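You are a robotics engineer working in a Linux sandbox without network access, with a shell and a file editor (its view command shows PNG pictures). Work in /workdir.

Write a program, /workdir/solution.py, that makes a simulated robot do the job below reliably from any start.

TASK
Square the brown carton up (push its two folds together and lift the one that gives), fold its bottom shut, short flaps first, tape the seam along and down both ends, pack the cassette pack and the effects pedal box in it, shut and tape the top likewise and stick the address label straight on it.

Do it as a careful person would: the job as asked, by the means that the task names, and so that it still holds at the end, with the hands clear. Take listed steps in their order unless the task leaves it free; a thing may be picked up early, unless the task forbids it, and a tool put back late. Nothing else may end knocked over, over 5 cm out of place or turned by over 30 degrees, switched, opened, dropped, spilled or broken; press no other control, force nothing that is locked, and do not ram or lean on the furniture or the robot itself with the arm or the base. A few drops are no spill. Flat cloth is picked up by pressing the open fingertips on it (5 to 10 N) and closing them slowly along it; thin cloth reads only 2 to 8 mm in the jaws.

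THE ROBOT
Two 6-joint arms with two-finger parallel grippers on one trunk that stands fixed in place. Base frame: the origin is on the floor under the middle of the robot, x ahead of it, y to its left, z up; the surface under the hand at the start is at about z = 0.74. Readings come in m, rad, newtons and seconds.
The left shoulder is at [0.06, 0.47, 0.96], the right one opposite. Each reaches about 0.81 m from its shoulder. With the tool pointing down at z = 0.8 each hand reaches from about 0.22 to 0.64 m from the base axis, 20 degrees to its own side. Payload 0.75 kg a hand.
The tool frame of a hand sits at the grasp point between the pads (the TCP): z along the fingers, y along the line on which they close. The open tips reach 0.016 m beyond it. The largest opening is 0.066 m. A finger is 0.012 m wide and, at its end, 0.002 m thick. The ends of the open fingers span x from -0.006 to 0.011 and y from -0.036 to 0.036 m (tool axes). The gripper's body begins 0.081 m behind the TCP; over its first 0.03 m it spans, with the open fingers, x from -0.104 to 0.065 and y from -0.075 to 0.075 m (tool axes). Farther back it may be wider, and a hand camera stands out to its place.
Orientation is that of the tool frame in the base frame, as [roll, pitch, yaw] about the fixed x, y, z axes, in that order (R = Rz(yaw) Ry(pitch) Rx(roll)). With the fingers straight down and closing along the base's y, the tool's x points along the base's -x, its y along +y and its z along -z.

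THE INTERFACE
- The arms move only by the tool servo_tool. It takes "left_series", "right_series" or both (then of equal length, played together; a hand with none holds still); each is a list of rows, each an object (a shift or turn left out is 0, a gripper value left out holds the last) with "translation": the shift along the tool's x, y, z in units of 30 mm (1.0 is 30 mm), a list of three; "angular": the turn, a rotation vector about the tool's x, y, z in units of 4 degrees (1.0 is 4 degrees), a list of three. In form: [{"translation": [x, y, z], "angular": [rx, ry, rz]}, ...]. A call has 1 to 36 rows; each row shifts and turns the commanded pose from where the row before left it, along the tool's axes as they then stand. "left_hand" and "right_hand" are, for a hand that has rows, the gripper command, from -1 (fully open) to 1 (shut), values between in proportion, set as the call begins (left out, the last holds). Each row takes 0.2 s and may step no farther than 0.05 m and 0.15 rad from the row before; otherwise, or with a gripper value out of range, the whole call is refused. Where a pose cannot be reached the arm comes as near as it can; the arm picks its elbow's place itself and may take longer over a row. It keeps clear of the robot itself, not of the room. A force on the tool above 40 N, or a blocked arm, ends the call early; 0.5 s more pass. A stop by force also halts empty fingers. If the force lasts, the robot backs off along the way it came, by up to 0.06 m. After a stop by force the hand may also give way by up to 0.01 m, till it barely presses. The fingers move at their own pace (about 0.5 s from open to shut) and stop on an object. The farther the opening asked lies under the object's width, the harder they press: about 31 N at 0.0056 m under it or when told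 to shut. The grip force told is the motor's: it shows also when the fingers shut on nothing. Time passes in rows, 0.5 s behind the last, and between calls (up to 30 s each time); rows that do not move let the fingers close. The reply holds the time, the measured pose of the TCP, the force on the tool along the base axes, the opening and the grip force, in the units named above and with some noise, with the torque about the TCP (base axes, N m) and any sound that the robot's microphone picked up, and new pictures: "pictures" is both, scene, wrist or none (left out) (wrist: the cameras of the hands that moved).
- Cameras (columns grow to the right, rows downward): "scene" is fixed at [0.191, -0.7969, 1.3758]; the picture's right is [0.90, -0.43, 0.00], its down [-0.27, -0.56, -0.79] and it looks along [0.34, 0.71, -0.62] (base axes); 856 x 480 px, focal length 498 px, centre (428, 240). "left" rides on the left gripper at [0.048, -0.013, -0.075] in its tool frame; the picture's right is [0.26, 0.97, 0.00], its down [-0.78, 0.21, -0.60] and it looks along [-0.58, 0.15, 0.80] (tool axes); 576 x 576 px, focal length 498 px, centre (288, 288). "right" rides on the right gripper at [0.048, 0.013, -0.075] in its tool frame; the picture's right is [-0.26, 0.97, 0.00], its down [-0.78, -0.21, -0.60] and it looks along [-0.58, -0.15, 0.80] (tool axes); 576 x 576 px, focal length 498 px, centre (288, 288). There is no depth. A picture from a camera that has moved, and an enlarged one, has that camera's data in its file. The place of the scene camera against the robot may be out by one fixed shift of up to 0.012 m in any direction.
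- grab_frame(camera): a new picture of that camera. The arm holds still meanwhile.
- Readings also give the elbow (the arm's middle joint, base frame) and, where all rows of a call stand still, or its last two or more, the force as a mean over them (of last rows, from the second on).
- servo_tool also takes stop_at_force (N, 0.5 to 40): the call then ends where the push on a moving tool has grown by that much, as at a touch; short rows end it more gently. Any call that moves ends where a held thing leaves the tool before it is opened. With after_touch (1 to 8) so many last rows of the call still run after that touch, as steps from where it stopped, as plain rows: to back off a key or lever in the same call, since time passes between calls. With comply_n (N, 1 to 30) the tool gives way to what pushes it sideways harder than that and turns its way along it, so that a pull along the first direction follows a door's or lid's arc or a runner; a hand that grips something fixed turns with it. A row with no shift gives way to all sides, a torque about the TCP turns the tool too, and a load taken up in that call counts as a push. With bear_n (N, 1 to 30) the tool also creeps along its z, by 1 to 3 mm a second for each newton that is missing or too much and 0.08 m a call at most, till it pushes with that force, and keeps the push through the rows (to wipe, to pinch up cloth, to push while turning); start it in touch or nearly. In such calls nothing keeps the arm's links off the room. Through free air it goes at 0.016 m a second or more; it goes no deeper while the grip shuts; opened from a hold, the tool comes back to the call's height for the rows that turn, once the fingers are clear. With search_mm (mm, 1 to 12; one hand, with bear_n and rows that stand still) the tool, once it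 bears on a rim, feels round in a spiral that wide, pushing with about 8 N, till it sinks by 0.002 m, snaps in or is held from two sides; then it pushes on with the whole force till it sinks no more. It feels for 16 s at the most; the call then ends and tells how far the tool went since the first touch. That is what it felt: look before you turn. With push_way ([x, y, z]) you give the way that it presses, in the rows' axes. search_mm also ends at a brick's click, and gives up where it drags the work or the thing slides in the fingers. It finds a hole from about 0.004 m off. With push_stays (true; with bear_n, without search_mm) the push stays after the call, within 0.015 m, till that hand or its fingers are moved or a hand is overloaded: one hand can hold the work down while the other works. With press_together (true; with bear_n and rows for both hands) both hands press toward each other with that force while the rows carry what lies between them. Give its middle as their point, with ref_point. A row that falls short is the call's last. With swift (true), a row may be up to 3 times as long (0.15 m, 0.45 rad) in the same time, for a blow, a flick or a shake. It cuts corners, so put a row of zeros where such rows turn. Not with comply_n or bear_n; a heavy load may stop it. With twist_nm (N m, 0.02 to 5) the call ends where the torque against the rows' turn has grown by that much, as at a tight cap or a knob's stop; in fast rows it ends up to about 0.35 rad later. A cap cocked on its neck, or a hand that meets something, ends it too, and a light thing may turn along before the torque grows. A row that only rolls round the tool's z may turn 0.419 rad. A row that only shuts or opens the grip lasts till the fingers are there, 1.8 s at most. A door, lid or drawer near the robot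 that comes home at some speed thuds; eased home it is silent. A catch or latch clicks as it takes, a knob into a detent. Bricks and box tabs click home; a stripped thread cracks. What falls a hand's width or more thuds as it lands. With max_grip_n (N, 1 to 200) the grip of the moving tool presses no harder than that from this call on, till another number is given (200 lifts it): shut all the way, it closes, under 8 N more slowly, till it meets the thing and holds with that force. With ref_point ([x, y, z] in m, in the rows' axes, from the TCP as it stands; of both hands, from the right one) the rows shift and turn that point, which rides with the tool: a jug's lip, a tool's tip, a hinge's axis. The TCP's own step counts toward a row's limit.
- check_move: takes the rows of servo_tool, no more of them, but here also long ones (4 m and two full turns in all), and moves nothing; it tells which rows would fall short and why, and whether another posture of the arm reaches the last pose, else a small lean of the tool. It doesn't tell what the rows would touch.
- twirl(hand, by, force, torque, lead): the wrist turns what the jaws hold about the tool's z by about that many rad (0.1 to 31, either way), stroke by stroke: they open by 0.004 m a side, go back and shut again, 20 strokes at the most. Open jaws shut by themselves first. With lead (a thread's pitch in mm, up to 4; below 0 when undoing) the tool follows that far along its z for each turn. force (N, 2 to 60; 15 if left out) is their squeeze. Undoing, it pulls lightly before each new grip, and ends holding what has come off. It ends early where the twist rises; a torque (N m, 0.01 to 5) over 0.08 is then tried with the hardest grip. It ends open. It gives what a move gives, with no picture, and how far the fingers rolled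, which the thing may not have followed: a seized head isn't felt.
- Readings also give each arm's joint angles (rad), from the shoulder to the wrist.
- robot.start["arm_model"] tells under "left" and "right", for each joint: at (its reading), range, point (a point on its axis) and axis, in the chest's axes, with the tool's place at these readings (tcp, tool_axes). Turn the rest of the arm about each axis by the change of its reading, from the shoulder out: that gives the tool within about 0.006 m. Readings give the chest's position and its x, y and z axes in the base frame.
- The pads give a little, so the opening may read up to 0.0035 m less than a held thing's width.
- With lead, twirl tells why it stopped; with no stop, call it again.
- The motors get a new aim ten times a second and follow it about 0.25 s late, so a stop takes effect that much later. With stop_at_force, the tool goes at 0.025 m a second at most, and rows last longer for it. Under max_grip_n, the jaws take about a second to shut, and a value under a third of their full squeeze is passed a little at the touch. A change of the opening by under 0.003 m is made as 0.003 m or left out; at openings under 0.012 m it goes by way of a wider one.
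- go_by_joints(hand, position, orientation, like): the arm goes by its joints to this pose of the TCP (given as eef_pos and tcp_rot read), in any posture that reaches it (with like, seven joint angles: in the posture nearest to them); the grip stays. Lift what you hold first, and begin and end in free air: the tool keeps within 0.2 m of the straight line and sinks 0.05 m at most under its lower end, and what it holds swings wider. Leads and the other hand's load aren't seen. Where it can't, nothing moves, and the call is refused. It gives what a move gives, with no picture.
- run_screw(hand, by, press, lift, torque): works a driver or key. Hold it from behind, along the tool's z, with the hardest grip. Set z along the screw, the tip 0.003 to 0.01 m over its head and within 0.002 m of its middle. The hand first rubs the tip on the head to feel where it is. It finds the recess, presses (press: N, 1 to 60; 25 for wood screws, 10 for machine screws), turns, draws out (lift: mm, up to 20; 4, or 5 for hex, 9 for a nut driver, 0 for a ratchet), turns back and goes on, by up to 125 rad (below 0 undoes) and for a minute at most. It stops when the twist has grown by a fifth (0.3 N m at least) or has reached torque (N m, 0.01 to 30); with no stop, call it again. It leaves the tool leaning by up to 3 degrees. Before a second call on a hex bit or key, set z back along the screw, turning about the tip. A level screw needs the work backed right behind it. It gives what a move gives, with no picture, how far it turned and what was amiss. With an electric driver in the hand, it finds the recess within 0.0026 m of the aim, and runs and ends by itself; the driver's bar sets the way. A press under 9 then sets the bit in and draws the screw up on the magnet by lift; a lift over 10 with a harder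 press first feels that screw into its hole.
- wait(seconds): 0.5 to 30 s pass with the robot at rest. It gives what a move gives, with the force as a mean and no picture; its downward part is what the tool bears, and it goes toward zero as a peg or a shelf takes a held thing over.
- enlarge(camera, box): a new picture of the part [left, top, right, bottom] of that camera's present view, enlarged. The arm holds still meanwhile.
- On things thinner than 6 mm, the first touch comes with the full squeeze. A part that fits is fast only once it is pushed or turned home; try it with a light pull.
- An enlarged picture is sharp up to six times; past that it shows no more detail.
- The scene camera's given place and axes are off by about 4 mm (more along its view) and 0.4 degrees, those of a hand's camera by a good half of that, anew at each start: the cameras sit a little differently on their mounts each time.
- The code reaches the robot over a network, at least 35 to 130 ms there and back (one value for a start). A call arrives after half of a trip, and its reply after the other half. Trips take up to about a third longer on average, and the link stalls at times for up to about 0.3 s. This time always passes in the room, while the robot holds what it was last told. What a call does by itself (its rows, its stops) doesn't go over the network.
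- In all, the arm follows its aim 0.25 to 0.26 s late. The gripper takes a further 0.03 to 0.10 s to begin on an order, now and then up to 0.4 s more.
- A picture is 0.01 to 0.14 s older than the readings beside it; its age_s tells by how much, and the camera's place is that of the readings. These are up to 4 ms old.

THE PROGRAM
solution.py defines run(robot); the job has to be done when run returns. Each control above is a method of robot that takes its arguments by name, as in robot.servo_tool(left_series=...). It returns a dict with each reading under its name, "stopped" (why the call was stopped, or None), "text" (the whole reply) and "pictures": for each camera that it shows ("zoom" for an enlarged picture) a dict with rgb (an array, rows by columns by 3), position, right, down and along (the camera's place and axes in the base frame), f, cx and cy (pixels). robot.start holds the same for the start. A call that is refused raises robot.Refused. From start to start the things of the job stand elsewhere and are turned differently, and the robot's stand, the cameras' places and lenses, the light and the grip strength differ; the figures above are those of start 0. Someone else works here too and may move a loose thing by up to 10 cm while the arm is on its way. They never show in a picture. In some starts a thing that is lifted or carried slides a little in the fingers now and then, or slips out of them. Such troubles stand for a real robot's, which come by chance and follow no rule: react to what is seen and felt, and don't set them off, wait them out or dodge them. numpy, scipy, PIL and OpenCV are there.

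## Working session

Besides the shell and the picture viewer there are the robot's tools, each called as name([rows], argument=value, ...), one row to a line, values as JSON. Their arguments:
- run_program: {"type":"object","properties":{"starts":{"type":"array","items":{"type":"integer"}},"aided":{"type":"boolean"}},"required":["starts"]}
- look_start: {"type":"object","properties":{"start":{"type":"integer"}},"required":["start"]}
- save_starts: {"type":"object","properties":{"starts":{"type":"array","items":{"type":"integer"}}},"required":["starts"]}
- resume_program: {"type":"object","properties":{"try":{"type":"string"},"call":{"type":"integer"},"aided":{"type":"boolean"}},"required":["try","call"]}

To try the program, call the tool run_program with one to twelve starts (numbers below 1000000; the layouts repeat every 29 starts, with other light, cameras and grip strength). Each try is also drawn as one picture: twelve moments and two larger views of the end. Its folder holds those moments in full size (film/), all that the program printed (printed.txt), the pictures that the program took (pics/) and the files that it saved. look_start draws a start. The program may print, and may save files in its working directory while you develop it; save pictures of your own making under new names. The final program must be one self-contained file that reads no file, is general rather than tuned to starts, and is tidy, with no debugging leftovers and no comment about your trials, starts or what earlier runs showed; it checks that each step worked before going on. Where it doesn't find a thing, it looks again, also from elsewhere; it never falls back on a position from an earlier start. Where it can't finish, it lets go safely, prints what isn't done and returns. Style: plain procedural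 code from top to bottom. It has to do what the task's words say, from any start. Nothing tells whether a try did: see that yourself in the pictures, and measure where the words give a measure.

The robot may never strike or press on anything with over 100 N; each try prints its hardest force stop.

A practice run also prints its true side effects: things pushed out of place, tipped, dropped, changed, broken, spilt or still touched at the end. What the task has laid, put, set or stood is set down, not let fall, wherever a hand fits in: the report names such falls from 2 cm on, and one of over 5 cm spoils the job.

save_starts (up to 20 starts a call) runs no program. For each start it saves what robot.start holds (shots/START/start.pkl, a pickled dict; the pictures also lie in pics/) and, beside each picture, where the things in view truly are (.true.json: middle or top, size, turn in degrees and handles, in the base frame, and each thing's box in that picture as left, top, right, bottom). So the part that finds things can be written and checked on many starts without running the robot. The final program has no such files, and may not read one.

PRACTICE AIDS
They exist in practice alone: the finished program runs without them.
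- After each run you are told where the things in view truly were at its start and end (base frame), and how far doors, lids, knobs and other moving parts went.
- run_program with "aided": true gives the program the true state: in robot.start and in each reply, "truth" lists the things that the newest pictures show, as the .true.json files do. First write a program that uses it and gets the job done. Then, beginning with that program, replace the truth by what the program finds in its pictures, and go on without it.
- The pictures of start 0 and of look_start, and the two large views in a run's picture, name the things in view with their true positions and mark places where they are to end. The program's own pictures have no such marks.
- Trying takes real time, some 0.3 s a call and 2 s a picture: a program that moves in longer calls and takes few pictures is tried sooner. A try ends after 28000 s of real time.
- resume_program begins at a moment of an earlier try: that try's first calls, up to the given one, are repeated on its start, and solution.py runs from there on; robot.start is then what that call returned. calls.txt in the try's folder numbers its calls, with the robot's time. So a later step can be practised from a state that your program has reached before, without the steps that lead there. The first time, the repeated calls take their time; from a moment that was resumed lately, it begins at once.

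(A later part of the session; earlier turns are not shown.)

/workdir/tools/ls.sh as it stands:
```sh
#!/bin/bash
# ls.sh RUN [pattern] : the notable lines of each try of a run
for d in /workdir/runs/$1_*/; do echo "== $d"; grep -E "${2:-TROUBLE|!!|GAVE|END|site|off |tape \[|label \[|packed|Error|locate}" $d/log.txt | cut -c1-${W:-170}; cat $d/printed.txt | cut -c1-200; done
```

```bash
cd /workdir; ls runs | tail -12; tools/ls.sh 126 "TROUBLE|!!.*(force|reach|block|crack|thud)|GAVE|END|tape \[|label \[|Error"; wc -l f/*.py
```

```text
123_start40
123_start43
123_start44
123_start46
124_start40
125_start40
126_start47
126_start48
126_start50
126_start51
126_start52
126_start53
== /workdir/runs/126_start47/
[403]        tape [1. 1. 1.]
[720]        tape [1. 1. 1.]
[721]       see label [   0.641    0.112 -166.502] err [-1.  -1.5 -0.5] q0.64
[727]       see label [   0.641    0.113 -166.531] err [-0.6 -1.4 -0.5] q0.53
[768]        label [  1.693 -36.892  -0.297]
[768] END cpu 127
The carton is packed, taped and labelled.
== /workdir/runs/126_start48/
[366]   !! servo_tool stopped in row 2 (right hand): the force on the tool passed its limit 
[366]     TROUBLE a hand met something ['set_down:1953', 'lower:1943', 'move:413', 'play:2656', 'play:396', 'was_stopped:362']
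[395]        tape [0.5 0.5 0.5]
[399]     TROUBLE the carton is not where it was ['hold_shut:2290', 'reach_for:1892']
[500]        tape [0.5 0.5 0.5]
[500]   TROUBLE the tape does not lie along the seam and down both ends ['tape_seam:2414']
[518]        tape [0.5 0.5 0.5]
[522]     TROUBLE the carton is not where it was ['hold_shut:2290', 'reach_for:1892']
[551]     TROUBLE something slipped out of the right hand ['take_gun:2340', 'move:413', 'play:2656', 'play:396', 'was_stopped:360', 'check_grips:352']
[566]     TROUBLE the carton is not where it was ['hold_shut:2290', 'reach_for:1892']
[595]     TROUBLE something slipped out of the right hand ['take_gun:2340', 'move:413', 'play:2656', 'play:396', 'was_stopped:360', 'check_grips:352']
[595] GAVE 
[602] END cpu 99
Trying again, since a hand met something.
Trying again, since the carton is not where it was.
Trying again, since the tape does not lie along the seam and down both ends.
Trying again, since the carton is not where it was.
Trying again, since something slipped out of the right hand.
Trying again, since the carton is not where it was.
Stopped, since something slipped out of the right hand. Not done: shutting and taping the bottom, packing the goods, shutting and taping the top, sticking the label on.
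== /workdir/runs/126_start50/
[407]        tape [1. 1. 1.]
[731]        tape [1. 1. 1.]
[732]       see label [   0.574    0.078 -159.09 ] err [6.6 6.5 0.9] q0.64
[738]       see label [   0.574    0.078 -158.945] err [7.2 6.8 1.1] q0.60
[780]        label [  1.603 -26.602   0.951]
[780] END cpu 127
The carton is packed, taped and labelled.
== /workdir/runs/126_start51/
[396]        tape [1. 1. 1.]
[720]        tape [1. 1. 1.]
[721]       see label [   0.52     0.072 -165.842] err [2.  4.3 0.2] q0.63
[727]       see label [   0.52     0.072 -165.162] err [2.2 4.4 0.8] q0.60
[767]        label [  0.253 -53.125   0.557]
[767] END cpu 131
The carton is packed, taped and labelled.
== /workdir/runs/126_start52/
[416]        tape [1. 1. 1.]
[531]    TROUBLE a finger came down on the cassette pack ['pick:1921']
[781]        tape [1. 1. 1.]
[782]       see label [   0.601    0.155 -176.723] err [ 0.1 -2.3  0.3] q0.65
[787]       see label [   0.601    0.155 -176.469] err [-0.1 -2.1  0.5] q0.60
[829]        label [  1.577 -34.471  -0.129]
[829] END cpu 158
Trying again, since a finger came down on the cassette pack.
The carton is packed, taped and labelled.
== /workdir/runs/126_start53/
[139]      TROUBLE the effects pedal box is not where it was ['pick:1914', 'reach_for:1892']
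[151]      TROUBLE the effects pedal box is not where it was ['pick:1914', 'reach_for:1892']
[474]        tape [1.  1.  0.8]
[814]        tape [1. 1. 0.]
[814]   TROUBLE the tape does not lie along the seam and down both ends ['tape_seam:2414']
[827]        tape [1. 1. 0.]
[924]        tape [1. 1. 0.]
[924]   TROUBLE the tape does not lie along the seam and down both ends ['tape_seam:2414']
[937]        tape [1. 1. 0.]
[1032]        tape [1. 1. 1.]
[1033]       see label [  0.519   0.146 180.106] err [-0.9  5.6  0.1] q0.56
[1038]       see label [  0.519   0.144 180.691] err [-0.9  4.   0.7] q0.52
[1078]        label [ -1.634 -33.635  -0.795]
[1078] END cpu 203
Trying again, since the effects pedal box is not where it was.
Trying again, since the effects pedal box is not where it was.
Trying again, since the tape does not lie along the seam and down both ends.
Trying again, since the tape does not lie along the seam and down both ends.
The carton is packed, taped and labelled.
   116 f/10_base.py
   155 f/20_arm.py
   292 f/25_move.py
   254 f/30_see.py
   181 f/40_cal.py
   401 f/50_find.py
   222 f/55_poses.py
   251 f/58_places.py
   186 f/60_carry.py
   115 f/62_square.py
   134 f/64_fold.py
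   109 f/66_tape.py
   144 f/68_pack.py
    45 f/90_run.py
  2605 total
```

```bash
cd /workdir; cat f/66_tape.py
```

```text
# ---------------------------------------------------------------- taping

def see_gun():
    """Measures how the gun sits in the right hand."""
    (p, R), (origin, axes), model = where(RIGHT), S.gun, gun_model()

    def seat(x):
        Q = rot(np.radians(x[3:]))
        return Q @ origin + x[:3], Q @ axes

    def shape(x):
        return [p + (seat(x)[0] + part @ seat(x)[1].T) @ R.T for part in model]

    views = [close_up(p + R @ (origin + axes @ ROLL), 0.16), picture(RIGHT)]
    guesses = [vec(0, 0, 0, 0, by, 0) for by in (-16, -8, 0, 8, 16)]
    x, _, quality = best_fit(views, shape, guesses, (0.002, 0.001, 0.002, 1, 4, 1), GUN)
    if quality < GOOD_FIT:
        raise Trouble('the tape gun is not in the hand as it should be')
    S.gun = origin, axes = seat(x)
    take_up(RIGHT, np.vstack([balls_in(box, 0.02) for box in gun_boxes(origin, axes)]), WEIGHT[GUN], origin + axes @ vec(0.04, -0.01, 0))
    S.contact[RIGHT] = origin + axes @ ROLLER


def roll(*keys, off=NO_FORCE, step=0.005):
    move(RIGHT, *(moved(taping(*key), off) for key in keys), step=step, spin=4)


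def take_gun():
    pose_at = best_gun_grip()
    pick(RIGHT, GUN, pose_at, 0.05, 0.024, [pose_at(S.pose[GUN], z) for z in (0.03, 0.12)])
    (p, R), (origin, axes) = where(RIGHT), axes_of(S.pose[GUN], GUN_HEIGHT)
    S.gun = R.T @ (origin - p), R.T @ axes
    move(RIGHT, pose_at(S.pose[GUN], 0.03), pose_at(S.pose[GUN], 0.12), step=0.012)
    see_gun()


def get_ready_to_tape():
    """The left hand holds the flaps shut, and the right one brings the gun's roller to end B."""
    if not is_at(S.site + TO_TAPING, 0.03) and not is_taped():
        fold_near_flap()
    make_room(work_zone())
    hold_shut()
    take_gun()
    approach(RIGHT, taping(-0.17, 0.09, 80), *tape_way())
    see_gun()
    roll((-0.17, 0.025, 80), (-0.15, -0.02, 110), (-0.135, -0.05, 125), step=0.01)
    settle(RIGHT)
    see_gun()


def run_tape():
    """Runs the tape up end B, along the seam and down end A, and cuts it."""
    at, r = END + ROLLER_RADIUS, ROLLER_RADIUS
    press(LEFT, -UP * 18)
    roll((-at - 0.008, -0.055, 125))
    wall = feel(RIGHT, taping(-at, -0.055, 125), S.d * 5.5, 0.025)
    roll((-at, -0.01, 125, 5.5, 1), (-at, -0.01, 125), (-at - 0.003, 0.01, 115), (-END - 0.005, 0.022, 95), (-0.098, 0.02, 80), off=wall)
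    top = feel(RIGHT, moved(taping(-0.098, r, 80), wall), -UP * 7, 0.025)
    S.taped.add(S.rim)
    roll((-0.05, r, 74, 1, -7), (0.01, r, 70, 1, -7), off=wall + top)

    del S.way_out[LEFT]
    move(LEFT, holding(0.06, 0), holding(0.06, 0.008), holding(0.075, 0.02), holding(0.12, 0.03), step=0.006)
    approach(LEFT, steadying(0.045, 0.035), steadying(0, 0.01), steadying(0, 0), grip_to=0)
    move(LEFT, steadying(0, 0.01), step=0.012)
    move(LEFT, steadying(0, 0), (*steadying(0, 0), -UP * 22), step=0.005)

    roll((0.06, r, 56, 1, -9), (0.098, r, 45, 1, -9), (0.098, r, 45), (0.105, 0.024, 42), (END + 0.024, 0.02, 38),
         (at + 0.012, -0.012, 32), off=wall + top)
    wall = top + feel(RIGHT, moved(taping(at, -0.012, 32), top), -S.d * 5.5, 0.025)
    roll((at, -0.035, 28, -5.5, -1), (at, -0.055, 25, -5.5, -1), (at, -0.055, 28, -5), off=wall)
    S.heard = ''
    roll((at, -0.055, 35, -4), (at, -0.055, 55, -4), off=wall)
    roll((at, -0.055, 55), (at + 0.015, -0.06, 55), (at + 0.028, -0.065, 55), off=wall)

    move(LEFT, steadying(0, 0), steadying(0.01, 0.025), steadying(0.08, 0.09), step=0.01)
    park(LEFT)
    roll(*TAPE_EXIT, step=0.02)
    if 'snap' not in S.heard:
        raise Trouble('the tape was not cut')


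def put_gun_back():
    see_gun()
    end, _ = gun_return()
    approach(RIGHT, moved(end, UP * 0.11), end)
    see_gun()
    set_down(RIGHT, *gun_return())


def is_well_taped():
    look_at_carton()
    seam, *ends = tape_shares()
    if seam < 0.3:
        S.taped.remove(S.rim)
    return min(seam, *ends) > 0.5


def tape_seam():
    if is_taped() and is_well_taped():
        return
    attempt(get_ready_to_tape)
    run_tape()
    put_gun_back()
    park(RIGHT)
    if not is_well_taped():
        raise Trouble('the tape does not lie along the seam and down both ends')
```

```bash
cd /workdir; awk -F'[][]' '$2>=350 && $2<=402' runs/126_start48/verbose.txt | cut -c1-260; ls runs/126_start48; ls runs/126_start48/pics | tail -80 | tr '\n' ' '
```

```text
[350]     run_tape 2383 l [ 0.458 -0.018  1.017] lag [0.4 0.4 0.6] F [0. 0. 0.] [ 7. -7. -0.] w 0.0
[353]     roll 2332 r [ 0.463 -0.179  1.201] lag [-0.2  1.4  3.1] F [0. 0. 0.] [-3. -2. -8.] w 21.9
[353]   > put_gun_back
[353]    > see_gun
[355]       gun psi 54.6 [113.  39. 145.] q0.27 err [-2. 10. 15.]
[357]    > see_gun
[359]       gun psi 57.9 [103.  38. 151.] q0.13 err [-14.  10.  -4.]
[359]    > set_down right
[360]     haul 1934 r [ 0.549 -0.518  0.8  ] lag [-0.8 -1.1  1.8] F [0. 0. 0.] [ 1.  0. -2.] w 21.9
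[361]     set_down 1951 r [ 0.547 -0.518  0.785] lag [1.6 1.  3.2] F [0. 0. 0.] [-4. -0. -1.] w 21.9
[362]     settle 466 r [ 0.548 -0.518  0.784] lag [0.7 0.3 2.8] F [0. 0. 0.] [-4. -0. -1.] w 21.9
[363]     settle 473 r [ 0.548 -0.518  0.785] lag [-0.2 -0.2  2. ] F [0. 0. 0.] [ -1.   0. -10.] w 21.9
[364]     settle 473 r [ 0.549 -0.518  0.786] lag [-0.6 -0.7  0.7] F [0. 0. 0.] [ 4.  0. -9.] w 21.9
[365]     lower 1943 r [ 0.548 -0.518  0.777] lag [-0.4 -0.6 -2.9] F [0. 0. 0.] [-11.   2.  14.] w 21.9
[366]   !! servo_tool stopped in row 2 (right hand): the force on the tool passed its limit 
[366]     lower 1943 r [ 0.549 -0.518  0.777] lag [0. 0. 0.] F [0. 0. 0.] [-4.  0. 12.] w 21.9
[366]     TROUBLE a hand met something ['set_down:1953', 'lower:1943', 'move:413', 'play:2656', 'play:396', 'was_stopped:362']
[366]  > let_go
[367]     let_go 1995 l [0.395 0.471 1.041] lag [-0.  -0.   0.1] F [0. 0. 0.] [ 0. -0.  1.] w 0.0
[368]     let_go 1995 r [ 0.549 -0.518  0.778] lag [-0.  -0.1  0. ] F [0. 0. 0.] [1. 1. 5.] w 21.9
[368]   > set_down right
[369]     haul 1934 r [ 0.543 -0.518  0.791] lag [ 4.9  0.7 13.9] F [0. 0. 0.] [ 5. -0. -9.] w 21.9
[370]     set_down 1951 r [ 0.543 -0.519  0.777] lag [ 5.7  0.9 14.2] F [0. 0. 0.] [-4.  0.  0.] w 21.9
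[371]     settle 466 r [ 0.543 -0.519  0.776] lag [ 5.7  0.9 15. ] F [0. 0. 0.] [-3. -0. -1.] w 21.9
[372]     settle 473 r [ 0.546 -0.517  0.778] lag [ 1.5 -2.5 11.2] F [0. 0. 0.] [-2.  0. -8.] w 21.9
[373]     settle 473 r [ 0.547 -0.518  0.783] lag [0.8 0.7 4.1] F [0. 0. 0.] [-2.  1. -8.] w 21.9
[374]     settle 473 r [ 0.549 -0.517  0.788] lag [-1.2 -1.5 -0.9] F [0. 0. 0.] [  4.  -0. -10.] w 21.9
[375]     lower 1943 r [ 0.548 -0.517  0.777] lag [-0.9 -2.5 -2.8] F [0. 0. 0.] [-3. -0.  1.] w 21.9
[376]     lower 1943 r [ 0.549 -0.517  0.777] lag [ -2.   -3.1 -11.6] F [0. 0. 0.] [-21.   1.  28.] w 21.9
[377]     lower 1943 r [ 0.549 -0.519  0.777] lag [-1.3 -1.  -2.8] F [0. 0. 0.] [  3.   1. -11.] w 21.9
[378]     set_down 1958 r [ 0.55  -0.519  0.783] lag [-1.5  0.9 -5.3] F [0. 0. 0.] [ 3.  0. -5.] w 49.8
[379]     set_down 1959 r [ 0.55  -0.518  0.852] lag [-1.6  0.2 -4.7] F [0. 0. 0.] [ 4.  0. -4.] w 49.8
[379]    > look_again tape gun right
[381]       see tape gun [ 0.621 -0.524 -9.793] err [6.6 4.  0.2] q0.37
[383]  > check_table
[384]   > look_at_carton
[385]       carton [ 0.467 -0.163] [131.  -3.  90.  90.  90.  90.] q0.18 err [19. 18.] 1 z0.866 tilt90 lw88 f90 l90 b90 rNone
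[385]  > tape_seam
[385]   > look_at_carton
[386]       carton [ 0.468 -0.163] [131.  -3.  90.  90.  90.  90.] q0.17 err [19. 18.] 1 z0.866 tilt90 lw88 f90 l90 b90 rNone
[386]   > tape_shares
[390]     view_from 1190 l [0.326 0.059 1.003] lag [ 0.4 -0.9  0.6] F [0. 0. 0.] [ 0. -2.  1.] w 65.9
[394]     view_from 1190 r [ 0.567 -0.358  1.045] lag [-0.1  0.2 -0.6] F [0. 0. 0.] [-2. -0. -0.] w 65.7
[395]        tape [0.5 0.5 0.5]
[395]   > get_ready_to_tape
[395]    > hold_shut
[396]     approach 539 l [0.326 0.059 1.003] lag [ 0.5 -1.   0.8] F [0. 0. 0.] [ 0. -0.  1.] w 65.9
[397]     > look_at_carton left
[399]       carton [ 0.451 -0.176] [130.  -2.  90.  90.  90.  90.] q0.19 err [3. 4.] -0 z0.866 tilt90 lw88 f90 l90 b90 r100
[399]     TROUBLE the carton is not where it was ['hold_shut:2290', 'reach_for:1892']
[399]   > let_go
[400]     let_go 1995 l [ 0.391 -0.074  1.035] lag [-0.   0.3  0.2] F [0. 0. 0.] [  4. -10.   2.] w 65.9
[401]     let_go 1995 r [ 0.568 -0.358  1.045] lag [-0. -0. -0.] F [0. 0. 0.] [-2.  0.  1.] w 65.7
calls.txt
film
film.png
log.txt
pics
printed.txt
rec.pkl
solution.py
verbose.txt
482_right.json 482_right.png 486_zoom.json 486_zoom.png 487_right.json 487_right.png 518_zoom.json 518_zoom.png 519_right.json 519_right.png 524_zoom.json 524_zoom.png 525_right.json 525_right.png 537_right.json 537_right.png 538_zoom.json 538_zoom.png 541_zoom.json 541_zoom.png 542_zoom.json 542_zoom.png 546_left.json 546_left.png 550_right.json 550_right.png 557_scene.json 557_scene.png 558_zoom.json 558_zoom.png 559_zoom.json 559_zoom.png 560_zoom.json 560_zoom.png 564_left.json 564_left.png 568_right.json 568_right.png 571_left.json 571_left.png 572_zoom.json 572_zoom.png 579_scene.json 579_scene.png 580_zoom.json 580_zoom.png 584_left.json 584_left.png 585_zoom.json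 585_zoom.png 590_zoom.json 590_zoom.png 594_right.json 594_right.png 595_zoom.json 595_zoom.png 609_scene.json 609_scene.png 610_zoom.json 610_zoom.png 611_zoom.json 611_zoom.png 615_left.json 615_left.png 616_zoom.json 616_zoom.png 621_scene.json 621_scene.png 622_zoom.json 622_zoom.png 626_left.json 626_left.png 627_zoom.json 627_zoom.png 633_zoom.json 633_zoom.png 637_right.json 637_right.png 638_zoom.json 638_zoom.png 
```

```bash
cd /workdir; cat f/60_carry.py; cat tools/pics.py
```

```text
# ---------------------------------------------------------------- picking up and setting down

WEIGHT = {PEDAL: 2.5, CASSETTE: 2.0, GUN: 3.5}
SQUEEZE = {PEDAL: 18, CASSETTE: 16, GUN: FULL_SQUEEZE}


def has_moved(before, now):
    return norm((now - before)[:3] * vec(1, 1, 0.002)) > 0.02


def reach_for(h, name, poses_at, opening):
    """Takes the hand to the first of its poses at a thing, and gives them anew after a look from there."""
    before = S.pose[name]
    approach(h, *poses_at(before), grip_to=opening)
    if name == CARTON and len(before) > 3:
        look_at_carton(h)
    else:
        look_again(name, h)
    if has_moved(before, S.pose[name]):
        raise Trouble(f'the {name} is not where it was')
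    poses = poses_at(S.pose[name])
    if norm(aim(h)[0] - poses[0][0]) > 0.03:
        approach(h, *poses, grip_to=opening)
    return poses


def close_on(h, what, width, tolerance):
    """Shuts the jaws, and opens them again if they have not met a thing of this width."""
    opening = S.width[h]
    grip(h, 0, SQUEEZE.get(what, FULL_SQUEEZE))
    if abs(S.width[h] - width) > tolerance:
        move(h, aim(h), aim(h), grip=opening)
        raise Trouble(f'the {h} hand missed the {what}')
    S.gripped[h] = S.width[h]


def pick(h, name, pose_at, opening, width, onward=()):
    """Grips a thing. pose_at(pose, z) gives the hand's pose at z over its grip."""
    def poses_at(pose):
        return [*(pose_at(pose, z) for z in (0.07, 0.042, 0.014, 0)), *onward]

    over, near, half, down, *_ = reach_for(h, name, poses_at, opening)
    move(h, near)
    settle(h)
    for pose in (half, down):
        move(h, pose, step=0.01)
        if lag(h)[2] < -0.008:
            move(h, over, step=0.01)
            raise Trouble(f'a finger came down on the {name}')
    close_on(h, name, width, 0.005)
    balls = in_tool(h, np.vstack([balls_in(box, 0.014) for box in S.things.pop(name)]))
    take_up(h, balls, WEIGHT[name], balls[:, :3].mean(0))
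    S.held[h] = name, down, opening


def haul(h, end):
    """Carries a thing over to a pose, as low as is safe."""
    for z in (0.04, 0.07, 0.1, 0.15, 0.2):
        poses = [(at_height(aim(h)[0], end[0][2] + z), aim(h)[1]), moved(end, UP * z)]
        plan = follow(h, S.goal[h], path(h, *poses))
        if is_smooth(plan) and clearance(h, plan[len(path(h, poses[0])) - 1:]).min() > 0.012:
            return move(h, *poses)
    shift(h, UP * max(end[0][2] + 0.1 - aim(h)[0][2], 0))
    approach(h, moved(end, UP * 0.1), end)


def lower(h, poses):
    """Lowers the held thing through the poses, but not beyond a touch: it may have slid in the fingers."""
    floor = 0
    for p, R in poses:
        move(h, (at_height(p, max(p[2], floor)), R), step=0.006)
        if lag(h)[2] < -0.0055:
            floor = where(h)[0][2] - 0.002


def set_down(h, end, pose):
    """Sets the held thing down at its new pose, for which the hand has to be at the end pose."""
    haul(h, end)
    move(h, moved(end, UP * 0.025))
    settle(h)
    lower(h, [moved(end, UP * z) for z in (0.013, 0.005, -0.002)])
    end = at_height(end[0], max(where(h)[0][2], end[0][2])), end[1]
    name, _, opening = S.held.pop(h)
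    take_up(h)
    note(name, pose)
    move(h, end, end, grip=opening)
    shift(h, UP * 0.07, step=0.015)
    look_again(name, h)


def carry(name, place):
    """Moves one of the goods to a place."""
    _, *way = carrying_way(name, place, grips_on(name, S.pose[name]))
    if not way:
        raise Trouble(f'the {name} cannot be moved')
    h, pose_at, poses = way
    park(OTHER[h])
    pick(h, name, pose_at, WIDE, GOODS[name][1] - 0.0015, poses[1:])
    set_down(h, poses[-1], place)
    park(h)


def make_room(zone):
    """Moves the goods that stand in the zone out of it. If there is no good place, they are gripped anew on the way."""
    for _ in range(6):
        gaps = {name: gap_to(zone, S.things[name]) for name in GOODS if name in S.things}
        names = [name for name, gap in gaps.items() if gap < 0.008]
        options = [(*new_place(name, zone), name) for name in names]
        options = [option for option in options if option[0] > gaps[option[2]] + 0.003]
        if all(margin < 0.006 for margin, _, _ in options):
            relays = [(*new_place(name, (), handing_worth), name) for name in names if handing_worth(name, S.pose[name]) < -0.02]
            options = [relay for relay in relays if relay[0] > 0.004] or options
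        if not options:
            return
        _, place, name = max(options, key=lambda option: option[0])
        carry(name, place)


def let_go():
    """Ends all pushing, puts back what is still held, and takes both hands away."""
    for h in HANDS:
        S.gripped[h] = 0
        play({h: [where(h)] * 2})
        if h in S.way_out:
            move(h, *S.way_out.pop(h), step=0.008)
    if len(S.pose.get(CARTON, ())) > 4 and not is_taped():
        note_carton(np.minimum(S.pose[CARTON], vec(*[np.inf] * 4, 45, 180, 45, 180)))
    for h in HANDS:
        if h in S.held and S.width[h] > 0.012:
            name, pose, _ = S.held[h]
            set_down(h, *(gun_return() if name == GUN else (pose, S.pose[name])))
        elif h in S.held:
            name = S.held.pop(h)[0]
            note(name, vec(*where(h)[0][:2], S.pose[name][2]))
        take_up(h)
        if clearance(h, S.q[h], ['arm', 'trunk'])[0] < S.gap:
            move(h, aim(h), aim(h), grip=max(S.width[h], 0.02))
            draw_out(h)
    for h in HANDS:
        park(h)


def give_up():
    """Lets go as well as the arms can."""
    for _ in range(3):
        try:
            return let_go()
        except (Trouble, S.robot.Refused) as trouble:
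            print(f'The hands are not clear yet, since {trouble}.')


def draw_out(h):
    """Draws the fingers back along their length, or else upward, till they are clear of everything."""
    for _ in range(8):
        if clearance(h, S.q[h], ['arm', 'trunk'])[0] > S.gap or not back_off(h, 0.025, along=1.0):
            return


def check_table():
    """Looks whether everything on the table is still where it was."""
    for h in HANDS:
        park(h)
    view = picture(SCENE)
    for name in [name for name in (GUN, LABEL, *GOODS) if name in S.things]:
        if resembles(view, name, S.pose[name]) is False:
            look_again(name)
    if len(S.pose[CARTON]) == 3:
        look_again(CARTON)
    else:
        look_at_carton(expect=None if is_taped() else dict(list(enumerate(S.pose[CARTON]))[4:]))


def attempt(step, *details, tries=4):
    """Does a step, and begins it afresh when it has gone wrong."""
    for tried in range(1, tries + 1):
        try:
            if tried > 1:
                let_go()
                check_table()
            return step(*details)
        except Trouble as trouble:
            if tried == tries:
                raise
            print(f'Trying again, since {trouble}.')


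# pics.py RUN from to [cols] [width]
exec(open('/workdir/tools/rp.py').read())
a=sys.argv; ims=[]
for x in records(a[1]):
    if x[0]=='reply' and int(a[2])<=x[1]<=int(a[3]) and x[3]['pictures']:
        for k,p in decode(x[3])['pictures'].items():
            im=np.ascontiguousarray(p['rgb']); cv2.putText(im,f'{x[1]} {k}',(5,30),0,1,(255,255,0),2); ims.append(im)
tile(ims,int(a[4]) if len(a)>4 else 3,int(a[5]) if len(a)>5 else 440)
```

```bash
cd /workdir; grep -n "gun psi\|carton \[" runs/126_start48/log.txt | cut -c1-200; python3 tools/pics.py 126_start48 340 399 4 440
```

```text
14:[122]       see carton [   0.549   -0.143 -140.972] err [3.5 4.6 0. ] q0.29
15:[127]       see carton [   0.504   -0.137 -118.174] err [3.  3.8 0.8] q0.30
17:[134]       see carton [   0.504   -0.137 -118.219] err [3.  3.7 0.8] q0.32
20:[149]       see carton [   0.509   -0.141 -119.77 ] err [3.2 4.5 0.2] q0.29
26:[178]       carton [ 0.519 -0.127] [-119.   86.] q0.29 err [12. 16.] 1 z0.742 tilt0 lw92 
28:[185]       carton [ 0.523 -0.116] [-119.   82.] q0.30 err [16. 27.] 1 z0.742 tilt0 lw92 
29:[200]       carton [ 0.456 -0.147] [130.   6.  -5.  -4.   5.   6.] q0.14 err [17. -1.] -0 z0.866 tilt90 lw90 f0 l0 b0 r0
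34:[204]       carton [ 0.451 -0.142] [130.   5.  -6.  -2.   4.   2.] q0.15 err [12.  5.] -0 z0.866 tilt90 lw90 f0 l0 b0 r0
37:[232]       carton [ 0.452 -0.141] [128.   2.  -5.  99.   7.   1.] q0.17 err [10.  7.] -3 z0.866 tilt90 lw88 f0 l0 b0 r100
41:[236]       carton [ 0.453 -0.141] [128.   1.  -2.  98.   8.   2.] q0.21 err [11.  7.] -3 z0.866 tilt90 lw88 f0 l0 b0 r100
42:[246]       carton [ 0.458 -0.171] [129.   1.  -3.  96.   6.   2.] q0.22 err [10.  8.] -2 z0.866 tilt90 lw87 f0 l0 b0 r100
43:[251]       carton [ 0.456 -0.173] [131.  -2.  -3.  94.   3.   2.] q0.30 err [6. 8.] 0 z0.866 tilt90 lw87 f0 l0 b0 r100
44:[276]       carton [ 0.453 -0.175] [131.  -3.  -1.  98.  46.  91.] q0.30 err [2. 6.] 1 z0.866 tilt90 lw88 f44 l88 b0 r100
46:[280]       carton [ 0.452 -0.176] [130.  -3.   0.  96.  44.  92.] q0.30 err [2. 5.] 0 z0.866 tilt90 lw88 f44 l88 b0 r100
47:[293]       carton [ 0.451 -0.176] [130.  -3.  44. 100.  45.  85.] q0.36 err [2. 5.] 0 z0.866 tilt90 lw88 f44 l88 b43 r100
51:[299]       carton [ 0.451 -0.175] [130.  -3.  44.  98.  46.  90.] q0.35 err [3. 5.] 0 z0.866 tilt90 lw88 f44 l88 b43 r100
52:[304]       carton [ 0.45  -0.176] [130.  -3.  91.  97.  90.  91.] q0.31 err [2. 4.] 0 z0.866 tilt90 lw88 f90 l90 b90 r100
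55:[317]       gun psi 48.5 [129.  33. 134.] q0.44 err [6. 4. 3.]
56:[322]       gun psi 51.7 [121.  36. 141.] q0.35 err [ 3.  5. -1.]
57:[327]       gun psi 51.5 [120.  35. 142.] q0.29 err [6. 3. 4.]
64:[355]       gun psi 54.6 [113.  39. 145.] q0.27 err [-2. 10. 15.]
65:[359]       gun psi 57.9 [103.  38. 151.] q0.13 err [-14.  10.  -4.]
71:[385]       carton [ 0.467 -0.163] [131.  -3.  90.  90.  90.  90.] q0.18 err [19. 18.] 1 z0.866 tilt90 lw88 f90 l90 b90 rNone
73:[386]       carton [ 0.468 -0.163] [131.  -3.  90.  90.  90.  90.] q0.17 err [19. 18.] 1 z0.866 tilt90 lw88 f90 l90 b90 rNone
77:[399]       carton [ 0.451 -0.176] [130.  -2.  90.  90.  90.  90.] q0.19 err [3. 4.] -0 z0.866 tilt90 lw88 f90 l90 b90 r100
81:[407]       carton [ 0.451 -0.177] [130.  -2.  90.  90.  90.  90.] q0.17 err [2. 4.] -0 z0.866 tilt90 lw88 f90 l90 b90 rNone
84:[412]       carton [ 0.452 -0.176] [130.  -2.  90.  90.  90.  90.] q0.19 err [3. 5.] 0 z0.866 tilt90 lw88 f90 l90 b90 r100
85:[418]       carton [ 0.451 -0.177] [130.  -2.  90.  90.  90.  90.] q0.19 err [1. 4.] 0 z0.866 tilt90 lw88 f90 l90 b90 r100
88:[431]       gun psi 44.8 [133.  32. 128.] q0.43 err [6. 4. 3.]
89:[435]       gun psi 43.7 [132.  36. 127.] q0.29 err [ 5.  6. -0.]
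90:[439]       gun psi 43.4 [136.  36. 130.] q0.30 err [5. 5. 1.]
97:[469]       gun psi 43.4 [138.  42. 132.] q0.33 err [ 4.  5. -1.]
98:[475]       gun psi 53.6 [118.  32. 154.] q0.43 err [6. 4. 1.]
100:[491]       carton [ 0.468 -0.164] [130.  -2.  90.  90.  90.  90.] q0.17 err [19. 18.] 0 z0.866 tilt90 lw88 f90 l90 b90 rNone
105:[508]       carton [ 0.467 -0.164] [130.  -2.  90.  90.  90.  90.] q0.17 err [19. 18.] 0 z0.866 tilt90 lw88 f90 l90 b90 rNone
107:[509]       carton [ 0.468 -0.163] [130.  -2.  90.  90.  90.  90.] q0.17 err [19. 18.] 0 z0.866 tilt90 lw88 f90 l90 b90 rNone
111:[522]       carton [ 0.452 -0.176] [130.  -2.  90.  90.  90.  90.] q0.19 err [4. 5.] 0 z0.866 tilt90 lw88 f90 l90 b90 r100
115:[530]       carton [ 0.451 -0.178] [130.  -2.  90.  90.  90.  90.] q0.18 err [3. 3.] -0 z0.866 tilt90 lw88 f90 l90 b90 rNone
118:[535]       carton [ 0.452 -0.177] [130.  -2.  90.  90.  90.  90.] q0.19 err [3. 5.] 0 z0.866 tilt90 lw88 f90 l90 b90 r100
119:[540]       carton [ 0.45  -0.177] [130.  -2.  90.  90.  90.  90.] q0.17 err [1. 5.] -0 z0.866 tilt90 lw88 f90 l90 b90 r100
127:[561]       carton [ 0.468 -0.165] [130.  -2.  90.  90.  90.  90.] q0.17 err [18. 17.] 0 z0.866 tilt90 lw88 f90 l90 b90 rNone
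130:[566]       carton [ 0.452 -0.177] [130.  -2.  90.  90.  90.  90.] q0.18 err [2. 4.] 0 z0.866 tilt90 lw88 f90 l90 b90 r100
134:[572]       carton [ 0.451 -0.178] [130.  -2.  90.  90.  90.  90.] q0.17 err [2. 4.] -0 z0.866 tilt90 lw88 f90 l90 b90 rNone
137:[577]       carton [ 0.452 -0.177] [130.  -2.  90.  90.  90.  90.] q0.19 err [3. 4.] 0 z0.866 tilt90 lw88 f90 l90 b90 r100
138:[583]       carton [ 0.451 -0.177] [130.  -2.  90.  90.  90.  90.] q0.17 err [2. 5.] -0 z0.866 tilt90 lw88 f90 l90 b90 r100
```

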